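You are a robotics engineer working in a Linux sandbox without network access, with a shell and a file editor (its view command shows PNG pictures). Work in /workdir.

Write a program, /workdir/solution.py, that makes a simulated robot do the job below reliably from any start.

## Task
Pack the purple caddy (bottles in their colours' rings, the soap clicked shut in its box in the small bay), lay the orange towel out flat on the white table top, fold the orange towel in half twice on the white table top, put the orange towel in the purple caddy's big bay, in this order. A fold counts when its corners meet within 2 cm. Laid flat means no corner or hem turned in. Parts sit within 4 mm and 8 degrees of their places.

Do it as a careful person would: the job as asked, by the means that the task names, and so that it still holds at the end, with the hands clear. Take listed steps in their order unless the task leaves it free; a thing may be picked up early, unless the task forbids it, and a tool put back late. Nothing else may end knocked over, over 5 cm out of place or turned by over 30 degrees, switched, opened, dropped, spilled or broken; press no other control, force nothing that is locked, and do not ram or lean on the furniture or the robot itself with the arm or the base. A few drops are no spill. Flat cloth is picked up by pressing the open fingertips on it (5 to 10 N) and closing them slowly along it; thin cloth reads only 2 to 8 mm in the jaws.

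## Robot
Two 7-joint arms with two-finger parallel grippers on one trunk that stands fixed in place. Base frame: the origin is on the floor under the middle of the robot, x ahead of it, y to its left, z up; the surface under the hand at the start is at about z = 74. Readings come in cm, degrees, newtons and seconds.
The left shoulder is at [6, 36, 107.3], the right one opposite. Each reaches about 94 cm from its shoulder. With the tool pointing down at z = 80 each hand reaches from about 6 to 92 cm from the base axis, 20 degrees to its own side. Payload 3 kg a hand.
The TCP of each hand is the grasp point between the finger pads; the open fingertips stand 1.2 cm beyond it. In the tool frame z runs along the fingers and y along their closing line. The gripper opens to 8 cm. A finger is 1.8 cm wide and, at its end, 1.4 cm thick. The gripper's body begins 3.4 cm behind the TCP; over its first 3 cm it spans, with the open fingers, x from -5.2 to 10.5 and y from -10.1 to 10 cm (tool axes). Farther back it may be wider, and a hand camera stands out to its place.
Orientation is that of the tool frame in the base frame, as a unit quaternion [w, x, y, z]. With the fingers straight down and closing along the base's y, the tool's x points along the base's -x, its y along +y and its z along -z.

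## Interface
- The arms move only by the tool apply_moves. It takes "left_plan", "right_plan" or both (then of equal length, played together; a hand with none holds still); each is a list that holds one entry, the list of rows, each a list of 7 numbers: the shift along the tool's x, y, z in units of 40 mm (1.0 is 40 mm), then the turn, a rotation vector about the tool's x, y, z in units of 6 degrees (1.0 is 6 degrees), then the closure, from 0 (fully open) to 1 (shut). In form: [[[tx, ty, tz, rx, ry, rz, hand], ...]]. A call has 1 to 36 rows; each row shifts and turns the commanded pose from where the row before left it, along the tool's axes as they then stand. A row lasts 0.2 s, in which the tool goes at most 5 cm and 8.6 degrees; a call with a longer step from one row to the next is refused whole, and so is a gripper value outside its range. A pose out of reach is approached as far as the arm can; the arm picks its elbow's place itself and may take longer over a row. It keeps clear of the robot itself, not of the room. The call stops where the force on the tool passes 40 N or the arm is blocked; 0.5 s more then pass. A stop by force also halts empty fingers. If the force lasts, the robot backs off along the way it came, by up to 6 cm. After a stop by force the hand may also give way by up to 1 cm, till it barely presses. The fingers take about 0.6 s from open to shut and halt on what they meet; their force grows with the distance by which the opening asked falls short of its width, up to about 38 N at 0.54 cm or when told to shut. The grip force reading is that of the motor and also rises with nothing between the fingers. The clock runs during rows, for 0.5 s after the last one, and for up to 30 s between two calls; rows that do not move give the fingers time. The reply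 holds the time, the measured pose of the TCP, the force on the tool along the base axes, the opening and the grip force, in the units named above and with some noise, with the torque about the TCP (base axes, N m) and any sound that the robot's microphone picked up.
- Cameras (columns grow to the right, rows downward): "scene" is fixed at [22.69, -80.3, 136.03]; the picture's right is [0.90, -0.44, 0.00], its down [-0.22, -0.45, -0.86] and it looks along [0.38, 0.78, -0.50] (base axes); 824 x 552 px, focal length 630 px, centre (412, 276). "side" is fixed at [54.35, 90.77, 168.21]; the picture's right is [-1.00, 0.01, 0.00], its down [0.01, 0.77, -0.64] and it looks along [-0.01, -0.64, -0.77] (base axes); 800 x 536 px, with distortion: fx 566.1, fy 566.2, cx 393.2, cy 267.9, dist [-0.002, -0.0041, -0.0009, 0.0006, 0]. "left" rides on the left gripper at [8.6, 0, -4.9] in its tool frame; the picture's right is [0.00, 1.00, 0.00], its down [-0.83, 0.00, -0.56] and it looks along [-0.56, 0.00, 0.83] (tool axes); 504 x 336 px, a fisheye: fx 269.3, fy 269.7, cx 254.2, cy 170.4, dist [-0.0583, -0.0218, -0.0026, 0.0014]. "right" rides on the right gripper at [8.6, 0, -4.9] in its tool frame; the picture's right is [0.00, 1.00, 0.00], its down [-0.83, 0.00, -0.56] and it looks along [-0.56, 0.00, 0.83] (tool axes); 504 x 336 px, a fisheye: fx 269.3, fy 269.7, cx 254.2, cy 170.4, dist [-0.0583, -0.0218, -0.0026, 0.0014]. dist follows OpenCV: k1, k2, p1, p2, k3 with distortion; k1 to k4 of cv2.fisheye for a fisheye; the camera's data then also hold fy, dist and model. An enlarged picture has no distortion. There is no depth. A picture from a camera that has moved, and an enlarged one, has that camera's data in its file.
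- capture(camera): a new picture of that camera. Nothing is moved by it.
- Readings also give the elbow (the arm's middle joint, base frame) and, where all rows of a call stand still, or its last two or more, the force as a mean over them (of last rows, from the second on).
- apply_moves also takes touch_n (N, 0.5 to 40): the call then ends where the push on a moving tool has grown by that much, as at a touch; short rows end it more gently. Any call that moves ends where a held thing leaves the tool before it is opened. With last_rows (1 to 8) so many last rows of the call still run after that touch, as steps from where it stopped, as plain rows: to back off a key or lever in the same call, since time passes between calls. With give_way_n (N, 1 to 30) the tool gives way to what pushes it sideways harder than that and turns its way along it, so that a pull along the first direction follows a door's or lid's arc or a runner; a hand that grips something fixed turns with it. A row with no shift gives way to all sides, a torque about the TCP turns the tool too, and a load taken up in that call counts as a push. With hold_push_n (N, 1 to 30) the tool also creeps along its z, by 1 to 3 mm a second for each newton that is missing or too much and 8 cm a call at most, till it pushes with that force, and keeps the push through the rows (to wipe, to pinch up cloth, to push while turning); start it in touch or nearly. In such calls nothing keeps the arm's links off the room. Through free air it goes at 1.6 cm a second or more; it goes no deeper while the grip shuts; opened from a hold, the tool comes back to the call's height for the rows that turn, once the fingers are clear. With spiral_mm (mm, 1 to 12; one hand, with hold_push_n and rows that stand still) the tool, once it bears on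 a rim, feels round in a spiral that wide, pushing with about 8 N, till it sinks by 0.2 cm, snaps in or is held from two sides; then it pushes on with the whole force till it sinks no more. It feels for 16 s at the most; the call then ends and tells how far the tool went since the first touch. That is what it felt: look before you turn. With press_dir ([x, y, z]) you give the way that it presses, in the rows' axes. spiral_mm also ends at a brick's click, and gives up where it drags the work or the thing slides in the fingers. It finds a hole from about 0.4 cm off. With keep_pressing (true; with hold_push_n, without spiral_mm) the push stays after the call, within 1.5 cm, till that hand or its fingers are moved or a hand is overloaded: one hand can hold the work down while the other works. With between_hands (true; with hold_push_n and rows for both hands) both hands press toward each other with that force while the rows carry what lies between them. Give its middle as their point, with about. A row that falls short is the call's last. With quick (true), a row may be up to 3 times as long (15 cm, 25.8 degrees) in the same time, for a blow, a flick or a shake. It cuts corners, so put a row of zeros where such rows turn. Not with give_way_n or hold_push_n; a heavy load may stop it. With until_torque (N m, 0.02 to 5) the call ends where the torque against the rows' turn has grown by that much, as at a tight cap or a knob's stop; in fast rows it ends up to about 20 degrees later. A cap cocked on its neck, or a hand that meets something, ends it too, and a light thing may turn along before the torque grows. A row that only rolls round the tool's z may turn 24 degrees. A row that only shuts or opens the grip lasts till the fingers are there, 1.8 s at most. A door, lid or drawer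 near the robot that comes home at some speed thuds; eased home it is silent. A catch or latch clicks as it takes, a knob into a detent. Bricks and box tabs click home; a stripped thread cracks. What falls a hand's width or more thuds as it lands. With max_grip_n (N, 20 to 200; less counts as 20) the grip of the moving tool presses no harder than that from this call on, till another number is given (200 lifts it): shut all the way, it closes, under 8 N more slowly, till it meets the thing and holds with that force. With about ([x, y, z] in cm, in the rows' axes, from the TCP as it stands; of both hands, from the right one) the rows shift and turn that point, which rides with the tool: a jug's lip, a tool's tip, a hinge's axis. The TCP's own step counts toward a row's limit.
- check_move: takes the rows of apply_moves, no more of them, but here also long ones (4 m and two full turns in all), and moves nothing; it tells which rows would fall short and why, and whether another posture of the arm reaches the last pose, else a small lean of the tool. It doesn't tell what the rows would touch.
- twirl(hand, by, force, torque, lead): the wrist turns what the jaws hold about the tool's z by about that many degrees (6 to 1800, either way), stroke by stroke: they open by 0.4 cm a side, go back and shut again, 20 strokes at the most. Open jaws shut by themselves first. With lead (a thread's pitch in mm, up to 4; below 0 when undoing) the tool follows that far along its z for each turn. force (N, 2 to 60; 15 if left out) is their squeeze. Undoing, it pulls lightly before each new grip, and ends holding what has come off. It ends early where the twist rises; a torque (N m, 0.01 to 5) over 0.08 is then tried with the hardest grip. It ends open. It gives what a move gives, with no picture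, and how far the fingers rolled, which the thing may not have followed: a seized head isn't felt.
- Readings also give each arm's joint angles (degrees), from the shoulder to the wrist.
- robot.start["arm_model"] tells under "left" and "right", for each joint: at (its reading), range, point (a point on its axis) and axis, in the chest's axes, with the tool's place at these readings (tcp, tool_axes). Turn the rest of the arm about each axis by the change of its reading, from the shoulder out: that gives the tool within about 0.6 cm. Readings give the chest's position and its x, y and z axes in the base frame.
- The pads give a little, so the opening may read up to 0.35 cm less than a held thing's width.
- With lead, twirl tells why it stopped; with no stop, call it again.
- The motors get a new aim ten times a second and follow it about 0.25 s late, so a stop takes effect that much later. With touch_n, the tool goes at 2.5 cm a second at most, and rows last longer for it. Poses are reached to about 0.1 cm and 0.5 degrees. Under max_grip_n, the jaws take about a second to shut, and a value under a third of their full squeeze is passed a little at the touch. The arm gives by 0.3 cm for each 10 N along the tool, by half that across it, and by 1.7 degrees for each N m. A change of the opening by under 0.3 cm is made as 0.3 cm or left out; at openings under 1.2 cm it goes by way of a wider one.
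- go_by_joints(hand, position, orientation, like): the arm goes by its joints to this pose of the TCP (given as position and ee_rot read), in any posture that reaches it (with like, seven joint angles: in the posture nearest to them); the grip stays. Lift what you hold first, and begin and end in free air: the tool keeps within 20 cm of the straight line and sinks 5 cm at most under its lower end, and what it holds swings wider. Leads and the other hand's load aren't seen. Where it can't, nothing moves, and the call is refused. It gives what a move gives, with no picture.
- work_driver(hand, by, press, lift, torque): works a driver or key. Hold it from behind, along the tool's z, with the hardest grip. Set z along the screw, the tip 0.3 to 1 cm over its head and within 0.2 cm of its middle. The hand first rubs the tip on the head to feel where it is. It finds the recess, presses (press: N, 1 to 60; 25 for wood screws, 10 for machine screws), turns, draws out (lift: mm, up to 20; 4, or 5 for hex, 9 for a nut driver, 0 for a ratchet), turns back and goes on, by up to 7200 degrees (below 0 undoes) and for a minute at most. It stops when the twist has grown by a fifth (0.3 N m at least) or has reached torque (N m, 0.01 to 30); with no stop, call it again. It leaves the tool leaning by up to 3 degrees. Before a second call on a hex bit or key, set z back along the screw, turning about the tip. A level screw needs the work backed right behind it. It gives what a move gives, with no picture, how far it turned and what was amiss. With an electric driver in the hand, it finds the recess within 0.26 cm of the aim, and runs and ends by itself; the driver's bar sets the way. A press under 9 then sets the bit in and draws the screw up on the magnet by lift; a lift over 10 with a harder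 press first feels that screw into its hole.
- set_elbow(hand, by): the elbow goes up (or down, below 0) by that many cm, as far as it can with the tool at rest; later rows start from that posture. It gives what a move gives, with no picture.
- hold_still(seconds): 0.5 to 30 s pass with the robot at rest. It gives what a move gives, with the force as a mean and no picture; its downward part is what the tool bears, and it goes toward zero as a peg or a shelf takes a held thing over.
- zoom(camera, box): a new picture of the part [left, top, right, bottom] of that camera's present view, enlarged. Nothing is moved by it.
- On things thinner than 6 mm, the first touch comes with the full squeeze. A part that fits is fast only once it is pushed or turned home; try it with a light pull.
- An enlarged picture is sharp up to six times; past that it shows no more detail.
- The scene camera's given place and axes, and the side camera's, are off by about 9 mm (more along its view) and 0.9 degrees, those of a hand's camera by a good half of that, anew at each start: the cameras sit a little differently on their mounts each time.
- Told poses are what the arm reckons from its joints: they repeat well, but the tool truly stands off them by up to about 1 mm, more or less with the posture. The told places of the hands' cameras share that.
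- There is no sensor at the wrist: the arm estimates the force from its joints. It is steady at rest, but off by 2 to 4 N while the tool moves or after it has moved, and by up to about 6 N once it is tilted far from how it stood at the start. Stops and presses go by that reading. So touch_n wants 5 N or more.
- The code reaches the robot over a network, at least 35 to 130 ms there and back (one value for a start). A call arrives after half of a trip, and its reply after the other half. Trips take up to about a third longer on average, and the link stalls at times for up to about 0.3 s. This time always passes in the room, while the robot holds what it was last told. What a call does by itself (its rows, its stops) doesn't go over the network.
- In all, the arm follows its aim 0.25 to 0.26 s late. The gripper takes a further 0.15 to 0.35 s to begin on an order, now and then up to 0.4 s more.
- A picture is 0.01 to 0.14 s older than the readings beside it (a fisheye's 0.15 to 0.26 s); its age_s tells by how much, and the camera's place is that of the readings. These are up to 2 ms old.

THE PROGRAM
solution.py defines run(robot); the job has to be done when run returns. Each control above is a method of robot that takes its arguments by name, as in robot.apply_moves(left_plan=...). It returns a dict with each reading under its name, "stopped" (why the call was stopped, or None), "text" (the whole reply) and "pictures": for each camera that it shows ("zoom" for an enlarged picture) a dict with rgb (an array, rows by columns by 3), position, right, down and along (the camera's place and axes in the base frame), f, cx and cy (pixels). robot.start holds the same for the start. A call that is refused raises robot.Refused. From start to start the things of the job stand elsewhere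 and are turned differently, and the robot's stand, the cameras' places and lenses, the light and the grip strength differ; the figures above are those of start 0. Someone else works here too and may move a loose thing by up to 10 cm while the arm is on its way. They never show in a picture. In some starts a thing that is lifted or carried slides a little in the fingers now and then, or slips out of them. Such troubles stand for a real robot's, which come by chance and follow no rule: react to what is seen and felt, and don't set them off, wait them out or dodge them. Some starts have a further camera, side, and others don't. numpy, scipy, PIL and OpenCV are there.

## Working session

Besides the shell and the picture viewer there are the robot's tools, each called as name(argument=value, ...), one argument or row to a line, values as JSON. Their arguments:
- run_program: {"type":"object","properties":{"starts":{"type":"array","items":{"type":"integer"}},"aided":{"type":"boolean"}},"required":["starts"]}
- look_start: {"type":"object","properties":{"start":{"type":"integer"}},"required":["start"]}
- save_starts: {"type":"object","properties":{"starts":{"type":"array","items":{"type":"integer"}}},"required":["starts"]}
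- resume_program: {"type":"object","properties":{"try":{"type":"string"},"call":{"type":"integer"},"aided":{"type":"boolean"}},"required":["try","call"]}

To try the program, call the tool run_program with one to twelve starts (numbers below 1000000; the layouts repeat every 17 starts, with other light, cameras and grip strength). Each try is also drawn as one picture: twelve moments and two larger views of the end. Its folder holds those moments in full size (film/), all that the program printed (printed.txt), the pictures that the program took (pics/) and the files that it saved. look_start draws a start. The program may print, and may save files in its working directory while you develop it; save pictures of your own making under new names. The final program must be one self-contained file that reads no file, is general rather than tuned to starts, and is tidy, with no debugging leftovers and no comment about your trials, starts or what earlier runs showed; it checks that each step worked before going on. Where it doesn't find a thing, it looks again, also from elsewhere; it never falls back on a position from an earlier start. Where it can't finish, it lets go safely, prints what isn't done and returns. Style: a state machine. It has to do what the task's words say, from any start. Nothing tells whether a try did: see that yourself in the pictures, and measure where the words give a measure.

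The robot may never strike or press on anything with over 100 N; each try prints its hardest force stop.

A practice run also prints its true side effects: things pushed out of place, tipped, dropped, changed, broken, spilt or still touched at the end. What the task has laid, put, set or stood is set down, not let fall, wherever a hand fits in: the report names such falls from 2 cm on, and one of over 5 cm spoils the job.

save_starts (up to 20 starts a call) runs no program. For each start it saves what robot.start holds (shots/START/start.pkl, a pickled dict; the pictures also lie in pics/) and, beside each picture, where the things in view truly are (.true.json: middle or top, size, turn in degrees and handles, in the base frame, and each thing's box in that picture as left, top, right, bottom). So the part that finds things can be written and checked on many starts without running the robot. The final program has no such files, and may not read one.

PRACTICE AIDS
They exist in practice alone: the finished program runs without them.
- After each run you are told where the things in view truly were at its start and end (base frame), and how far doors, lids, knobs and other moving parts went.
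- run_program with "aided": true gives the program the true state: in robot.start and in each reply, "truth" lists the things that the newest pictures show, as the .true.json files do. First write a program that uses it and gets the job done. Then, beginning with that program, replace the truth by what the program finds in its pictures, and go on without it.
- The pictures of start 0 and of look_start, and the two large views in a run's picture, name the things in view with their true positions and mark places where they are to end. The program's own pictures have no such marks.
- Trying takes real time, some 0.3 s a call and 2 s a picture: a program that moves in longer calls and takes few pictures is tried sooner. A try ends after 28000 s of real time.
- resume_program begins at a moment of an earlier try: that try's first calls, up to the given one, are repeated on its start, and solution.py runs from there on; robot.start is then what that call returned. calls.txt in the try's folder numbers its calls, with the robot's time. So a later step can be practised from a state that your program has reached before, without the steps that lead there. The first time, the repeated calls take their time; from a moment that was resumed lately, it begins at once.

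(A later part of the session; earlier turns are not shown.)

View /workdir/runs/128_start1005/film.png

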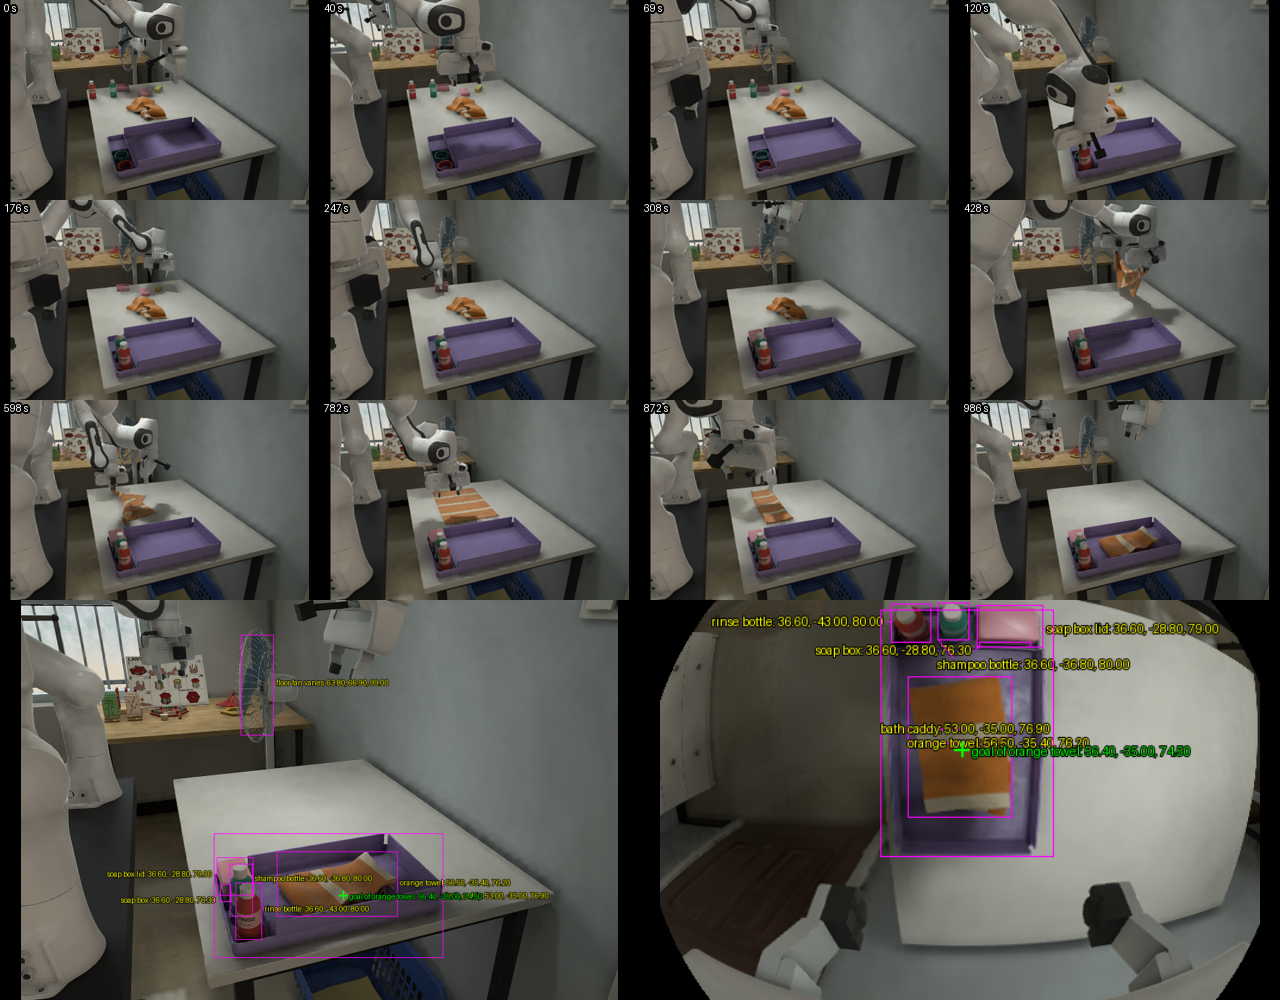

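```bash
cd /workdir; cat dev/packing.py; sed -n '/PACK_SOAP/,/CLICK_LID/p' runs/128_start1001/log.txt | cut -c1-220
```

```text
# ------------------------------------------------------------------ packing

# The lid fits too closely to be set straight down. It goes on corner first and draws the box into line as it levels.
# Each stage: where that corner is, along, across and above its seat, and how much higher the next corners are.
LID_CORNER = np.array([4.1, 2.5, 0.0])
LID_STAGES = ((0.3, 0.3, 1.3, 1.0), (0.3, 0.3, 0.0, 1.0), (0.3, 0.3, 0.0, 1.0), (0.05, 0.05, 0.0, 0.95), (0.0, 0.0, 0.05, 0.6),
              (-0.4, 0.0, 0.05, 0.55), (-0.4, -0.4, 0.05, 0.55), (-0.6, -0.4, 0.05, 0.45), (-0.6, -0.7, 0.05, 0.4),
              (-0.8, -0.7, 0.05, 0.3), (-0.8, -0.95, 0.05, 0.2), (-0.9, -1.05, 0.1, 0.0))


class Packing:
    """The steps that fill the caddy."""

    def __init__(self, rig, world, hands):
        self.rig, self.world, self.hands = rig, world, hands
        self.lid_turn = 0.0           # which corner of the lid goes first

    def plan_for(self, thing):
        world = self.world
        plan = world.transfer(thing, world.goal(thing))
        if plan is None:
            box_blocked = thing.name in (SOAP.name, LID.name) and world.can_take(thing)
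            self.hands.drag(world.loose[BOX.name] if box_blocked else thing)
            raise Setback(f"there was no room to move the {thing.name}")
        return plan

    def fetch(self, name):
        """Gets a loose thing into a hand that can put it in its place, by way of stops on the table where needed.
        Returns that hand and its pose at the place."""
        world, hands = self.world, self.hands
        for _ in range(5):
            plan = hands.take(name, self.plan_for)
            if norm(plan.goal.p - world.goal(plan.goal).p) < 0.1:
                return plan.hand, plan.put
            hands.lower(plan.hand, plan.put, 6.0)
            world.loose[name] = hands.release(plan.hand)
        raise Setback(f"the {name} does not get nearer to its place")

    def lookouts(self, hand, pose, lead):
        """Poses beside this one from which the load's place shows; first those within reach, over the table and over low ground."""
        world, load = self.world, self.hands.loads[hand]
        ahead, aside = (at(unit(pose.R[:2, k]), 0.0) for k in (0, 1))
        shifts = [-lead * ahead] + [side * (load.thing.size[1] + 2.0) * aside - 0.5 * lead * ahead for side in (-1, 1)]
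        obstacles = world.obstacles()

        def drawbacks(hover):
            inside = min((hover.p[:2] - world.low).min(), (world.high - hover.p[:2]).min())
            return (reach_margin(hand, hover.raised(5.0)) < 0.5, inside < 4.5,
                    max(obstacles.ground(load.at(hover).hull, 1.5).max(), TABLE_Z + 5.0))
        return sorted((pose.moved(shift) for shift in shifts), key=drawbacks)

    def sight_place(self, hand, pose, lead, find):
        """Hovers beside the load's place and has `find` note where that is now; returns the pose there."""
        hands, load = self.hands, self.hands.loads[hand]
        for choice, margin in ((0, 1.8), (1, 1.8), (0, 6.0)):
            hands.carry(hand, self.lookouts(hand, pose, lead)[choice], margin)
            before = self.world.goal(load.thing)
            if find(self.rig.look(hand), load.at(self.rig.pose(hand))):
                goal = self.world.goal(load.thing)
                pose = load.pose_for(goal, pose)
                if norm(goal.p - before.p) < 1.0:
                    return pose
        raise Setback(f"the place for the {load.thing.name} is not where it was")

    def find_ring(self, view, bottle):
        world = self.world
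        top = world.goal(bottle).p + UP * RING_HEIGHT
        found, shown = ring_at(view, bottle.colour, top, 1.0)
        log('   ring', found - top, shown)  # DBG
        if shown > 0.4:
            world.caddy = world.caddy.nudged(np.r_[found - top, np.zeros(3)])
            report(self.rig, world.caddy, 'by ring')  # DBG
        return shown > 0.4

    def find_box(self, view, load=None):
        found = self.world.follow(view, BOX.name, 12.0, load)
        report(self.rig, found, 'as target')  # DBG
        return found is not None

    def insert(self, hand, pose, lift=0.0):
        """Lowers the load into its place and lets go of it there."""
        name = self.hands.loads[hand].thing.name
        high = self.hands.lower(hand, pose)
        log('   stays high by', high)  # DBG
        if high > 1.4:
            raise Setback(f"the {name} does not go into its place")
        self.rig.go({hand: self.rig.aim[hand].raised(lift)})
        self.world.loose[name] = self.hands.release(hand)

    def confirm(self, thing, view, tolerance):
        if self.world.off_place(thing, [view]) > tolerance:
            raise Setback(f"the {thing.name} is not in its place")

    def arrived(self, name):
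        thing = self.world.loose[name]
        return thing.R[2, 2] > 0.99 and norm(thing.p - self.world.goal(thing).p) < 0.7

    def bottle(self, bottle):
        world = self.world
        if not self.arrived(bottle.name):
            hand, pose = self.fetch(bottle.name)
            self.insert(hand, self.sight_place(hand, pose, 4.8, self.find_ring))
            self.confirm(bottle, self.rig.look(hand), 1.3)
        del world.loose[bottle.name]
        world.packed[bottle.name] = bottle

    def soap(self):
        world = self.world
        if not self.arrived(SOAP.name):
            hand, pose = self.fetch(SOAP.name)
            self.insert(hand, self.sight_place(hand, pose, 3.0, self.find_box), 0.15)
            world.loose[BOX.name] = replace(world.loose[BOX.name], cap=SOAP_IN_BOX)
            view = self.rig.look(hand)
            self.find_box(view)
            self.confirm(SOAP, view, 1.2)
        del world.loose[SOAP.name]

    def lid(self):
        rig, world, hands = self.rig, self.world, self.hands
        hand, pose = self.fetch(LID.name)
        pose = self.sight_place(hand, pose, 3.0, self.find_box)
        hands.carry(hand, pose)
        self.lid_turn += 180.0
        seat, load = world.goal(LID).nudged(np.r_[np.zeros(5), self.lid_turn]), hands.loads[hand]
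        path = []
        for *shift, rise in LID_STAGES:
            R = seat.R @ turn(np.degrees([-rise / 2 / LID_CORNER[1], rise / 2 / LID_CORNER[0], 0.0]))
            path.append(load.pose_for(replace(seat, p=seat.place(LID_CORNER + shift) - R @ LID_CORNER, R=R), pose))
        rig.go({hand: path[0]})
        rig.settle(hand, path[0])
        rig.sounds = ""
        stopped = rig.move({hand: path[1:]}, 0.17, touch_n=16.0) or not rig.move({hand: rig.aim[hand].raised(-0.9)}, 0.2, touch_n=6.0)
        high = rig.pose(hand).p[2] - pose.p[2]
        st(rig, f'hooked, high {high:.2f}', [hand])  # DBG
        hands.check_grip(hand, LID.size[1], LID.name)
        seated = not stopped and abs(high) < 0.22
        if not seated and not rig.heard_click():
            raise Setback("the lid does not go down on the box")
        del world.loose[BOX.name]
        hands.loads[hand] = Load.of(SHUT_BOX.standing(at(seat.p, TABLE_Z), seat.yaw), pose)
        if not seated:                # it has snapped on at a slant, and the box hangs on it
            hands.lower(hand, pose)
        world.loose[BOX.name] = hands.release(hand).on_table()

    def click(self):
        """Presses on the lid till it is heard to snap."""
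        rig, world, hands = self.rig, self.world, self.hands
        for force in (26.0, 35.0):
            box = world.loose[BOX.name]
            hand, top = hands.poke(box)
            if world.follow(rig.look(hand), BOX.name, 12.0) is None or norm(world.loose[BOX.name].p - box.p) > 1.0:
                raise Setback("the soap box is not where it was")
            rig.opening[hand] = 1.0
            rig.go({hand: [top.raised(4.0), top.raised(1.2)]}, 2.0)
            rig.move({hand: top.raised(-1.9)}, 0.2, touch_n=force)
            st(rig, 'pressed', [hand])  # DBG
            rig.go({hand: top.raised(6.0)})
            rig.opening[hand] = FULL_OPENING
            if rig.heard_click():
                return
        raise Setback("the lid was not heard to click")

    def box(self):
        self.insert(*self.fetch(BOX.name))
        box = self.world.loose[BOX.name]
        self.world.loose[BOX.name] = replace(BOX_IN_BAY, p=box.p, R=box.R)

    def check(self, views, tolerance):
        """Notes which things sit in their places in the caddy, and the others as loose."""
        world = self.world
        offs = {bottle: world.off_place(bottle, views, 2) for bottle in BOTTLES}
        offs[BOX_IN_BAY] = world.off_place(BOX_IN_BAY, views)
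        log('   true box', true_of(self.rig, BOX.name) and true_of(self.rig, BOX.name)['centre'], 'goal', world.goal(BOX).p)  # DBG
        for thing, off in offs.items():
            if off < tolerance:
                world.loose.pop(thing.name, None)
                world.packed[thing.name] = thing
            elif world.packed.pop(thing.name, None) is not None:
                world.loose[thing.name] = world.goal(thing)
        strays = [thing.name for thing, off in offs.items() if off > 1.5]
        if strays:
            raise Setback("not in its place in the caddy: " + ", ".join(strays))
[ 117] STATE PACK_SOAP 159.1
[ 117] take soap left score 5.36 [66.97, 23.39, 77.25] -18.37 [0.0, 0.0] -> [51.23, 28.7, 78.45] -12.34 [0.0, 0.0]
[ 126]    follow soap whole 1.0 misfit 0.05 moved [0.06, 0.03, 0.0]
[ 129] gripped 182.1 l [67.09, 23.41, 77.25] F[-0.4, -1.5, -0.3] w3.55 J[-14, 44, 26, 107, -32, 36, 13]  None
[ 129]    carry 10 height 5.25
[ 132]    follow soap box whole 0.52 misfit 0.03 moved [-0.09, 0.08, 0.0]
[ 132]    carry 5 height 0.0
[ 137] lowered 193.0 l [51.19, 28.84, 78.79] F[0.0, -1.3, 0.4] w3.55 J[-24, 23, 28, 142, -33, 20, 20]  stopped in row 15 (left hand): the force on the tool changed by as much as was asked; the 
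[ 137]    stays high by 0.34
[ 141]    follow soap box whole 1.0 misfit 0.05 moved [0.01, -0.07, 0.0]
[ 141]    shown soap [0.96]
[ 141]    placed soap [48] 0.09 [0.22, 0.1, 0.0] 0.28
[ 141] STATE PUT_LID_ON 197.1
[ 141] take lid left score 5.36 [57.56, 16.22, 76.2] -97.06 [0.0, 0.0] -> [51.14, 28.7, 79.4] -12.78 [0.0, 0.0]
[ 145]    follow lid whole 1.0 misfit 0.08 moved [0.07, -0.1, 0.0]
[ 148] gripped 208.3 l [57.61, 16.09, 76.2] F[0.5, -0.7, 1.0] w5.62 J[-15, 40, 33, 122, -44, 30, -46]  None
[ 148]    carry 16 height 6.4
[ 154]    follow soap box whole 0.52 misfit 0.02 moved [-0.02, 0.03, 0.0]
[ 154]    carry 5 height 0.0
[ 164] hooked, high 0.02 225.9 l [52.18, 29.53, 79.42] F[-0.4, -1.6, 1.4] w5.62 J[-20, 22, 23, 142, -27, 19, 15]  stopped in row 3 (left hand): the force on the tool changed by as much as was asked; the c
[ 165] STATE CLICK_LID 228.1
```

View /tmp/m.png

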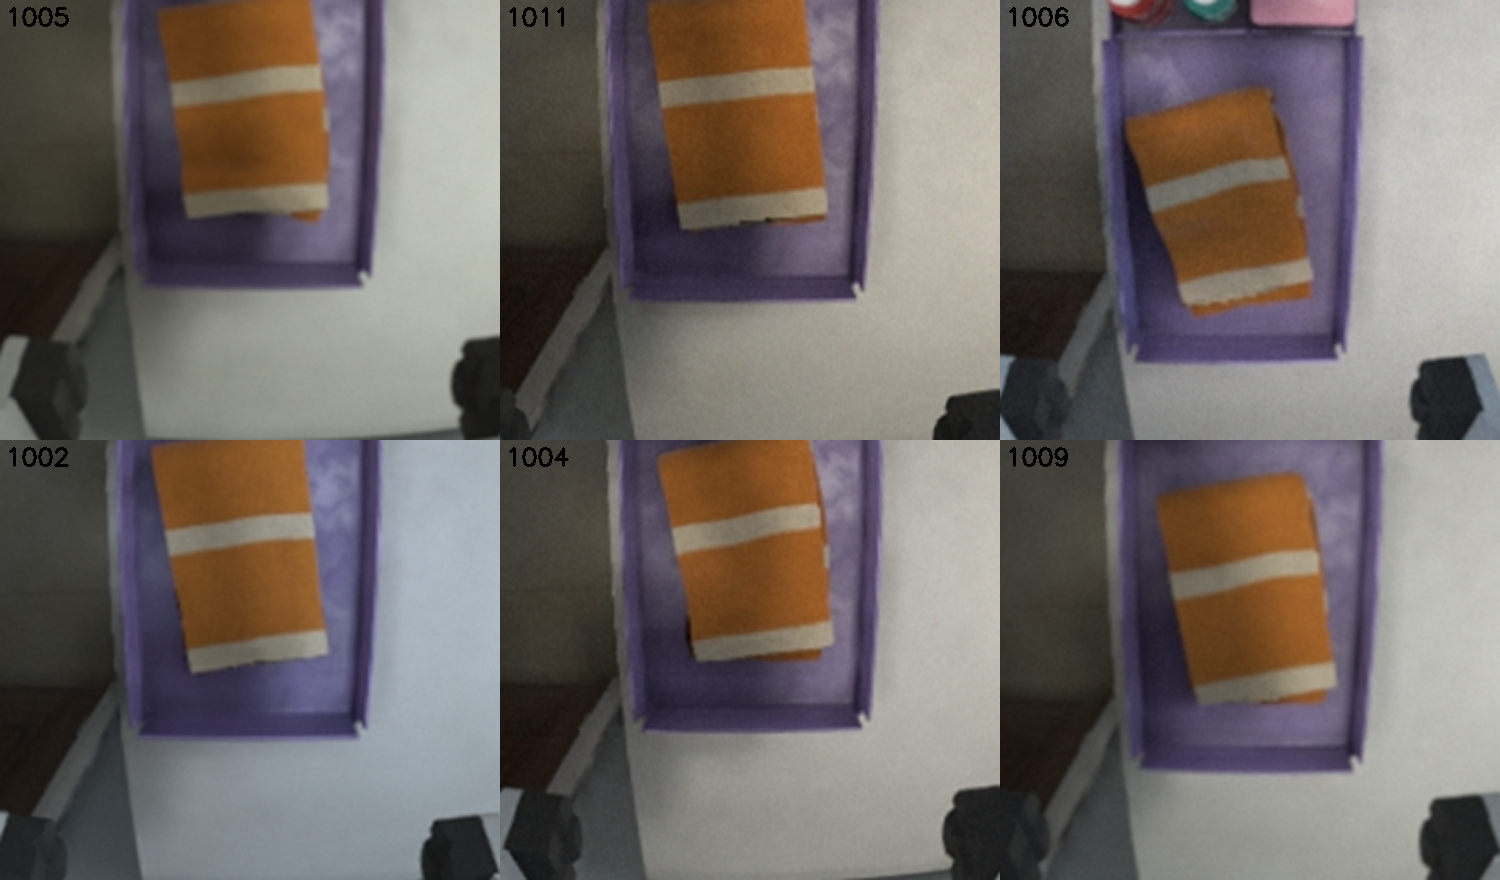

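```bash
cd /workdir; cat dev/things.py dev/world.py
```

```text
# ------------------------------------------------------------ rigid things

def solid(*slices):
    """Points round a body given as rounded rectangles: height, from x, to x, half width, corner radius."""
    arcs = direction(np.arange(7.5, 360.0, 15.0)).T
    return np.concatenate([np.column_stack([np.where(arcs[:, 0] > 0, x1 - r, x0 + r) + r * arcs[:, 0],
                                            np.sign(arcs[:, 1]) * (half - r) + r * arcs[:, 1],
                                            np.full(len(arcs), z)]) for z, x0, x1, half, r in slices])


def even(*slices):
    """A solid whose slices lie evenly round its axis: height, half length, half width, corner radius."""
    return solid(*[(z, -length, length, width, r) for z, length, width, r in slices])


def turned(*slices):
    """A round solid: height, radius."""
    return even(*[(z, r, r, r) for z, r in slices])


@dataclass(frozen=True, eq=False)
class Thing:
    """A rigid thing and how it lies. Its origin is the middle of its foot, its x runs along it."""
    name: str
    colour: str
    body: np.ndarray                 # points round the part that has this colour
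    hold: float = 0.0                # the TCP's height over the foot when it is gripped
    cap: np.ndarray = None           # points round a part of another colour
    gap: float = 0.7                 # how far apart the patches of its colour may lie
    p: np.ndarray = field(default_factory=lambda: UP * TABLE_Z)
    R: np.ndarray = field(default_factory=lambda: np.eye(3))

    def place(self, points):
        return np.asarray(points, float) @ self.R.T + self.p

    @property
    def points(self):
        return self.place(self.body)

    @property
    def hull(self):
        return self.points if self.cap is None else self.place(np.vstack([self.body, self.cap]))

    @property
    def size(self):
        return np.append(np.ptp(self.body[:, :2], axis=0), self.body[:, 2].max())

    @property
    def centre(self):
        return self.place(UP * self.size[2] / 2)

    @property
    def yaw(self):
        return heading(self.R[:, 0])

    @property
    def round(self):
        return abs(self.size[0] - self.size[1]) < 0.1

    @property
    def upright(self):
        return self.R[2, 2] > 0.999

    def standing(self, p, yaw):
        return replace(self, p=np.array(p, float), R=turn_z(yaw))

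    def on_table(self):
        return self.standing(at(self.centre, TABLE_Z), self.yaw)

    def lying(self, centre, yaw):
        """The thing on its side with its top toward that heading."""
        R = turn_z(yaw) @ turn([0.0, 90.0, 0.0])
        return replace(self, p=centre - R[:, 2] * self.size[2] / 2, R=R)

    def nudged(self, twist):
        """The thing shifted by twist[:3] and turned about its centre by twist[3:]."""
        spin, centre = turn(twist[3:]), self.centre
        return replace(self, p=centre + twist[:3] + spin @ (self.p - centre), R=spin @ self.R)


BOTTLE_BODY = turned((0.0, 1.8), (0.3, 1.97), (7.75, 1.97), (8.6, 1.6))
BOTTLE_CAP = turned((8.6, 1.25), (11.0, 1.25))
BOTTLE_LABEL = 5.7           # a height at which the pale label covers the bottle
BOTTLES = [Thing(colour + " bottle", colour, BOTTLE_BODY, 10.45, BOTTLE_CAP, 4.5) for colour in ("red", "green")]
SOAP = Thing("soap", "yellow", even((0.0, 2.55, 1.5, 0.6), (0.66, 3.27, 1.78, 0.86),
                                    (2.87, 3.27, 1.78, 0.86), (3.4, 2.9, 1.2, 0.25)), 3.25)
BOX = Thing("soap box", "pink", even((0.0, 3.94, 2.32, 0.58), (3.6, 4.03, 2.46, 0.64)), 3.0)
LID = Thing("lid", "pink", even((0.0, 4.27, 2.79, 0.68), (2.31, 4.27, 2.79, 0.68), (2.6, 4.12, 2.5, 0.6)), 2.2)
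SOAP_SEAT, LID_SEAT = 1.2, 3.2       # heights of the soap and of the shut lid over the box's foot
SOAP_IN_BOX = SOAP.body + UP * SOAP_SEAT
SHUT_BOX = replace(BOX, body=np.vstack([BOX.body, LID.body + UP * LID_SEAT]), hold=4.5)
BOX_IN_BAY = replace(SHUT_BOX, body=LID.body + UP * LID_SEAT, cap=BOX.body)       # only its lid shows whole
CADDY = Thing("caddy", "purple", solid((0.0, -19.6, 19.7, 11.14, 0.72), (3.04, -19.88, 19.99, 11.43, 1.2),
                                       (5.8, -12.42, 18.26, 11.49, 0.05), (5.8, 19.4, 19.93, 10.44, 0.05)), gap=8.0)
CADDY_PARTS = [solid((3.14, -20.0, -12.75, 11.5, 1.0)), solid((0.5, -12.75, 20.0, 11.5, 1.0)),
               solid((5.8, 19.4, 19.8, 11.5, 0.05))] + [
    solid((5.8, -12.75, 19.8, 0.2, 0.05)) + [0.0, y, 0.0] for y in (-11.35, 11.35)]
RING_RADIUS, RING_HEIGHT = 2.3, 2.35
RING = turned((0.0, 2.48), (RING_HEIGHT, 2.48))
RING_PLACES = np.array([[-16.38, -1.87, 0.5], [-16.37, -8.02, 0.5]])
SMALL_BAY, BIG_BAY = np.array([-16.4, 6.25, 0.5]), np.array([3.4, 0.0, 0.5])
BIG_BAY_SIZE = np.array([32.4, 22.2])

ANY_WAY = np.diag([1.0, 1.0, 1.0, 10.0, 10.0, 10.0])
ON_TABLE = ANY_WAY[:, [0, 1, 5]]         # the ways that a standing thing moves


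def outlines(view, thing, reach, hiders=()):
    """The outlines of the patches in the thing's colour within reach of where it should show, nearest first."""
    if not view.project(thing.points)[1].any():
        return []
    distance, radius = norm(view.p - thing.centre), norm(thing.size) / 2
    chart = Chart.facing(view, thing.centre, min(1.25 * radius + reach, 2.5 * distance))
    for other in hiders:
        if view.project(other.hull)[1].any():
            chart.seen &= ~chart.grown(chart.inside(chart.cast(other.hull)), 0.3)
    expected = chart.inside(chart.cast(thing.points))
    chart.seen &= chart.grown(expected, reach)
    parts = chart.parts(chart.mask(thing.colour, 0.0), thing.gap, 0.08 * expected.sum() * chart.cell ** 2)
    parts.sort(key=lambda part: -(part & expected).sum())
    found = [Outline(chart, part, None if thing.cap is None else thing.place(thing.cap)) for part in parts]
    return [outline for outline in found if len(outline.normals) >= 8]


def shown_share(view, thing):
    """How much of the place where the thing's upper part should show has its colour."""
    upper = thing.points[thing.body[:, 2] > 0.8 * thing.size[2]]
    if not view.project(upper.mean(axis=0))[1]:
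        return 0.0
    chart = Chart.facing(view, thing.centre, norm(thing.size))
    face = chart.inside(chart.cast(upper)) & chart.seen
    if thing.round:
        face &= ~chart.inside(chart.cast(thing.place(thing.cap)))
    return float(chart.mask(thing.colour, 0.0)[face].sum() / max(face.sum(), 1))


def robust_fit(misfit, start):
    rough = least_squares(misfit, start, loss="soft_l1", f_scale=0.15, max_nfev=15)
    return least_squares(misfit, rough.x, loss="cauchy", f_scale=0.1, max_nfev=10)


def fitted(thing, seen, ways=ON_TABLE):
    """The thing moved in these ways to where it fits the outlines best, and the mean misfit that is left."""
    def misfit(amounts):
        points = thing.nudged(ways @ amounts).points
        return np.concatenate([outline.misfit(points) for outline in seen] + [0.02 * amounts])
    fit = robust_fit(misfit, np.zeros(ways.shape[1]))
    return thing.nudged(ways @ fit.x), float(np.minimum(abs(fit.fun[:-len(fit.x)]), 0.6).mean())


def fitted_any_way_round(thing, seen):
    turns = (0.0,) if thing.round else (0.0, 60.0, 120.0)
    return min((fitted(thing.nudged(np.r_[np.zeros(5), angle]), seen) for angle in turns), key=lambda fit: fit[1])


def fitted_however_it_lies(make, centre, views, hiders):
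    """The thing near that point in any pose that these views agree on, or None."""
    guesses = [make.standing(at(centre, TABLE_Z), yaw) for yaw in (0.0, 60.0, 120.0)]
    if make.round:
        guesses = [make.lying(at(centre, TABLE_Z + 2.0), yaw) for yaw in (0.0, 60.0, 120.0)] + guesses[:1]

    def refitted(thing, reach):
        seen = [outline for view in views for outline in outlines(view, thing, reach, hiders)[:1]]
        return fitted(thing, seen, ANY_WAY) if len(seen) > 1 else (thing, np.inf)
    thing, _ = min((refitted(guess, 7.0) for guess in guesses), key=lambda fit: fit[1])
    if make.round:
        axis = thing.R[:, 2]
        labelled, plain = (np.mean([saturation_at(view, thing, height) for view in views])
                           for height in (BOTTLE_LABEL, thing.size[2] - BOTTLE_LABEL))
        axis = axis * np.sign(axis[2] if abs(axis[2]) > 0.8 else plain - labelled)
        R = turn_z(heading(axis)) @ turn([0.0, np.degrees(np.arccos(axis[2].clip(-1.0, 1.0))), 0.0])
        thing = replace(thing, p=thing.centre - axis * thing.size[2] / 2, R=R)
    thing, misfit = refitted(thing, 2.0)
    log('   free fit', thing.name, thing.centre, thing.R[:, 2], misfit)  # DBG
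    if thing.R[2, 2] > 0.98 and abs(thing.p[2] - TABLE_Z) < 0.4:
        thing = thing.on_table()
    return thing if misfit < 0.13 else None


def saturation_at(view, bottle, height):
    """How strong the colour is on the side of the bottle that faces the camera."""
    axis, point = bottle.R[:, 2], bottle.place(UP * height)
    facing = unit(np.cross(axis, np.cross(view.p - point, axis)))
    chart = Chart.facing(view, point + facing * bottle.size[0] / 2, 0.6)
    return float(np.median(chart.saturation))


def calibrated(sightings):
    """The mount of one camera and the things' poses, fitted together to the outlines that it took of them."""
    things = list(sightings)
    views = {outline.view for seen in sightings.values() for outline in seen}

    def moved(values):
        return [thing.nudged(ON_TABLE @ amounts) for thing, amounts in zip(things, values[6:].reshape(-1, 3))]

    def misfit(values):
        for view in views:
            view.remount(values[:6])
        points = [thing.points for thing in moved(values)]
        return np.concatenate([outline.misfit(body) for thing, body in zip(things, points)
                               for outline in sightings[thing]] + [0.2 * values[:6], 0.02 * values[6:]])
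    fit = robust_fit(misfit, np.zeros(6 + 3 * len(things)))
    left = misfit(fit.x)[:-len(fit.x)]
    return fit.x[:6], moved(fit.x), float(np.minimum(abs(left), 0.6).mean())


def unevenness(view, thing):
    """How much the brightness varies across the thing: a hollow shows more than a smooth top."""
    chart = Chart.facing(view, thing.centre, norm(thing.size))
    face = ~chart.grown(~chart.inside(chart.cast(thing.points)), 0.6) & chart.seen
    shade = np.log(cv2.GaussianBlur(chart.brightness, (0, 0), 0.15 / chart.cell) + 5.0)
    return float(np.hypot(*np.gradient(shade, chart.cell))[face].mean()) if face.any() else 0.0


def table_edge(charts, axis, side, low, high):
    """Where the bright table top ends beyond the rectangle low..high, along one axis and to one side."""
    grid = np.moveaxis(charts[0].xy, axis, 0)[::side]
    places, beside = grid[2:-2, 0, axis], grid[0, :, 1 - axis]
    abreast = (beside > low[1 - axis]) & (beside < high[1 - axis])
    shades = [np.where(chart.seen & (chart.saturation < 0.45), np.log(chart.brightness + 5.0), np.nan)
              for chart in charts]
    shades = np.hstack([np.moveaxis(shade, axis, 0)[::side, abreast] for shade in shades])
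    steps = shades[:-4] - shades[4:]
    start = high[axis] if side > 0 else low[axis]
    known = (np.isfinite(steps).sum(axis=1) * charts[0].cell > 15.0) & (side * places > side * start)
    if not known.any():
        return start
    places, drop = places[known], np.nanmedian(steps[known], axis=1)
    edges = np.flatnonzero((drop > 0.2) & (drop >= ndimage.maximum_filter1d(drop, 7)))
    return float(places[edges[0]] if len(edges) else places[-1])


def table_round(views, caddy):
    """The near right and the far left corner of the table top that the caddy stands on."""
    low, high = caddy.points[:, :2].min(axis=0) - 2.0, caddy.points[:, :2].max(axis=0) + 2.0
    charts = [Chart(view, low - [20.0, 5.0], high + [35.0, 85.0], 0.3) for view in views]
    high[1] = table_edge(charts, 1, 1, low, high)
    return (np.array([table_edge(charts, 0, -1, low, high), low[1]]),
            np.array([table_edge(charts, 0, 1, low, high), high[1]]))


def candidates(views, makes, low, high, hiders=()):
    """Where things of one colour stand between two corners, best first, each with the view that shows it."""
    found, area = [], makes[0].size[0] * makes[0].size[1]
    for view in views:
        chart = Chart(view, low - 6.0, high + 6.0, 0.3, UP * (TABLE_Z + makes[0].size[2] / 2))
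        for other in hiders:
            chart.seen &= ~chart.grown(chart.inside(chart.cast(other.hull)), 0.5)
        for part in chart.parts(chart.mask(makes[0].colour), min(makes[0].gap, 4.5), 0.3 * area)[:4]:
            for make in makes:
                guess = make.standing(at(chart.xy[part].mean(axis=0), TABLE_Z), 0.0)
                for outline in outlines(view, guess, 0.3 * norm(make.size) + 2.0, hiders)[:1]:
                    thing, misfit = fitted_any_way_round(guess, [outline])
                    misfit /= outline.weight * (1.0 + norm(make.size) / 40.0)
                    if misfit < 0.2 and outline.whole > 0.3 and (thing.p[:2] > low).all() and (thing.p[:2] < high).all():
                        found.append((misfit + 0.3 * (1.0 - outline.whole), thing, view))
    best = []
    for _, thing, view in sorted(found, key=lambda entry: entry[0]):
        if all(norm(thing.p - other.p) > 4.5 for other, _ in best):
            best.append((thing, view))
    return best


def ring_at(view, colour, expected, reach):
    """The middle of the ring's top within reach of that point, and how much of the ring shows."""
    chart = Chart(view, expected[:2] - reach - 3.0, expected[:2] + reach + 3.0, 0.05, UP * expected[2])
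    radius = np.hypot(*np.mgrid[-2.8:2.81:0.05, -2.8:2.81:0.05])
    circle = np.exp(-((radius - RING_RADIUS) / 0.15) ** 2)
    mask = chart.mask(colour, 0.05).astype(np.float32)
    share, strength = (cv2.filter2D(image, -1, circle / circle.sum(), borderType=cv2.BORDER_CONSTANT)
                       for image in (mask, mask * np.sqrt(chart.brightness)))
    peak = np.unravel_index(strength.argmax(), strength.shape)
    return at(chart.xy[peak], expected[2]), float(share[peak])


# --------------------------------------------------------------- the table

HANDY = np.array([48.0, 0.0, TABLE_Z])       # both hands reach this part of the table with ease


class World:
    """Where the table and the things on it were last seen."""

    def __init__(self):
        self.low, self.high = np.array([15.0, -90.0]), np.array([115.0, 90.0])
        self.caddy = None
        self.rings = {}               # colour: place in the caddy
        self.loose = {}               # name: thing that is not in its place yet
        self.packed = {}              # name: thing that is in the caddy
        self.towel = []               # clouds of points round the towel

    def goal(self, thing):
        """The thing as it is to stand in the end."""
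        if thing.round:
            return thing.standing(self.caddy.place(self.rings[thing.colour]), 0.0)
        if thing.name == BOX.name:
            return thing.standing(self.caddy.place(SMALL_BAY), self.caddy.yaw + 90.0)
        box = self.loose[BOX.name]
        return thing.standing(box.place(UP * (SOAP_SEAT if thing.name == SOAP.name else LID_SEAT)), box.yaw)

    def things(self, *but):
        every = list(self.loose.values()) + [self.goal(thing) for thing in self.packed.values()]
        return [thing for thing in every if thing.name not in but]

    def lookalikes(self, thing):
        """What else has this thing's colour and is not right under or over it."""
        rings = [Thing("ring", colour, RING, p=self.caddy.place(place)) for colour, place in self.rings.items()]
        return [other for other in self.things(thing.name) + rings
                if other.colour == thing.colour and norm((other.centre - thing.centre)[:2]) > 2.0]

    def obstacles(self, *but):
        clouds = [self.caddy.place(part) for part in CADDY_PARTS]
        for thing in self.things(*but):
            clouds += [thing.points] if thing.cap is None else [thing.points, thing.place(thing.cap)]
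        return Obstacles(clouds + self.towel, self.high[1])

    def grid(self, cell):
        """Places all over the table, and how far each is from its edge."""
        x, y = (np.arange(low + cell, high - cell, cell) for low, high in zip(self.low, self.high))
        places = lattice(x, y).reshape(len(x), len(y), 2)
        return places, np.minimum(places - self.low, self.high - places).min(axis=2)

    def free_spots(self, thing, near):
        """Places on the table with room round them, those close to `near` first."""
        places, inside = self.grid(3.0)
        spots = places[inside > 7.0]
        gaps = self.obstacles(thing.name).beside(spots).min(axis=1).clip(max=10.0)
        cost = np.linalg.norm(spots - near[:2], axis=1) - 3.0 * gaps
        return [at(spots[k], TABLE_Z) for k in np.argsort(cost) if gaps[k] > thing.size[0] / 2 + 2.0]

    def low_way(self, hand, thing, start, end):
        """A way for a carried thing that keeps off the table's edge and goes round what it would have to pass over."""
        places, inside = self.grid(2.0)
        ground = self.obstacles().ground(places.reshape(-1, 2), thing.size[0] / 2 + 2.5).reshape(inside.shape)
        spokes = places - SHOULDER[hand][:2]
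        radius, across = np.linalg.norm(spokes, axis=2), -SIDE[hand] * np.degrees(np.arctan2(spokes[..., 1], spokes[..., 0]))
        strain = np.maximum.reduce([radius - 74.0, 29.0 - radius, across - 64.0, 0.0 * radius])
        return cheapest_way(places, 0.8 * (ground - TABLE_Z) + 0.3 * (8.0 - inside).clip(0.0) + 3.0 * strain, start, end)

    def transfer(self, thing, goal):
        """The next step toward the goal: all the way, or to a stop from where a hand can go on. None if there is none."""
        if not thing.upright:
            return self.righting(thing)
        into_box = thing.name in (SOAP.name, LID.name)
        round_thing, round_goal = self.obstacles(thing.name), self.obstacles(thing.name, BOX.name * into_box)
        direct = best_transfer(thing, goal, round_thing, round_goal, PITCHES[:5])
        if direct is not None and direct.score > 0.5:
            return direct
        options = [] if direct is None else [(direct.score + 1.0, direct)]
        for spot in self.free_spots(thing, HANDY)[:24:2]:
            for yaw in (0.0,) if thing.round else (0.0, 90.0, 45.0, 135.0):
                stop = thing.standing(spot, yaw)
                second = best_transfer(stop, goal, round_thing, round_goal, PITCHES[:3])
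                first = second and best_transfer(thing, stop, round_thing, round_thing)
                if first and norm(spot - thing.p) + abs(wrap(yaw - thing.yaw, 180.0)) * (not thing.round) > 5.0:
                    options.append((min(first.score, second.score) + 0.1 * (first.score + second.score), first))
            if options and max(score for score, _ in options) > 3.0:
                break
        return max(options, key=lambda option: option[0])[1] if options else None

    def can_take(self, thing):
        obstacles = self.obstacles(thing.name)
        return any(best_hold(hand, thing, pitch, PLAY_TO_TAKE, obstacles)[0] > 0.0
                   for hand in HANDS for pitch in (0.0, -20.0, 20.0))

    def righting(self, thing):
        """The step that stands a fallen thing up, or that first lays a bottle where there is room for that."""
        obstacles = self.obstacles(thing.name)
        spots = self.free_spots(thing, (thing.centre + 2.0 * HANDY) / 3.0)[:120:4]
        stops = [(thing.standing(spot, thing.yaw), RIGHTING_PITCHES if thing.round else PITCHES) for spot in spots]
        if thing.round:
            stops += [(thing.lying(spot + UP * thing.size[0] / 2, yaw), (-90.0, 90.0))
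                      for spot in spots[:6] for yaw in (180.0, 90.0, -90.0)]
        ways = (best_transfer(thing, stop, obstacles, obstacles, pitches) for stop, pitches in stops)
        return next((way for way in ways if way is not None and way.score > 0.5), None)

    def follow(self, view, name, reach, load=None):
        """Looks for a loose thing within reach of its last place and notes the new one; None if it is not seen."""
        thing = self.loose[name]
        hiders = self.lookalikes(thing) + ([load] if load else [])
        allowed = 0.27 if thing.p[2] > TABLE_Z + 0.3 else 0.17          # its colour shines on the walls of a bay
        for span in sorted({2.0, reach}):
            for outline in outlines(view, thing, span, hiders)[:2]:
                found, misfit = fitted(thing, [outline])
                if norm(found.p - thing.p) > 1.0 or misfit > 0.08:
                    found, misfit = min((found, misfit), fitted_any_way_round(found, [outline]), key=lambda fit: fit[1])
                log('   follow', name, 'whole', outline.whole, 'misfit', misfit, 'moved', found.p - thing.p)  # DBG
                if misfit < allowed and outline.whole > (0.3 if norm(found.p - thing.p) < 1.0 else 0.9):
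                    self.loose[name] = found
                    return found
        return None

    def off_place(self, thing, views, witnesses=1):
        """How far the thing is from its goal, where so many views have to show it. A ring leaves no play."""
        goal = self.goal(thing)
        log('   shown', thing.name, [shown_share(view, goal) for view in views])  # DBG
        if np.mean(sorted(shown_share(view, goal) for view in views)[-witnesses:]) < 0.72:
            return np.inf
        if thing.round:
            return 0.0
        seen = [outline for view in views for outline in outlines(view, goal, 2.0, self.lookalikes(goal))[:1]]
        found, misfit = fitted(goal, seen) if seen else (goal, np.inf)
        log('   placed', thing.name, [len(o.normals) for o in seen], misfit, found.p - goal.p, wrap(found.yaw - goal.yaw))  # DBG
        return np.inf if misfit > 0.25 or abs(wrap(found.yaw - goal.yaw, 180.0)) > 6.0 else norm(found.p - goal.p)
```

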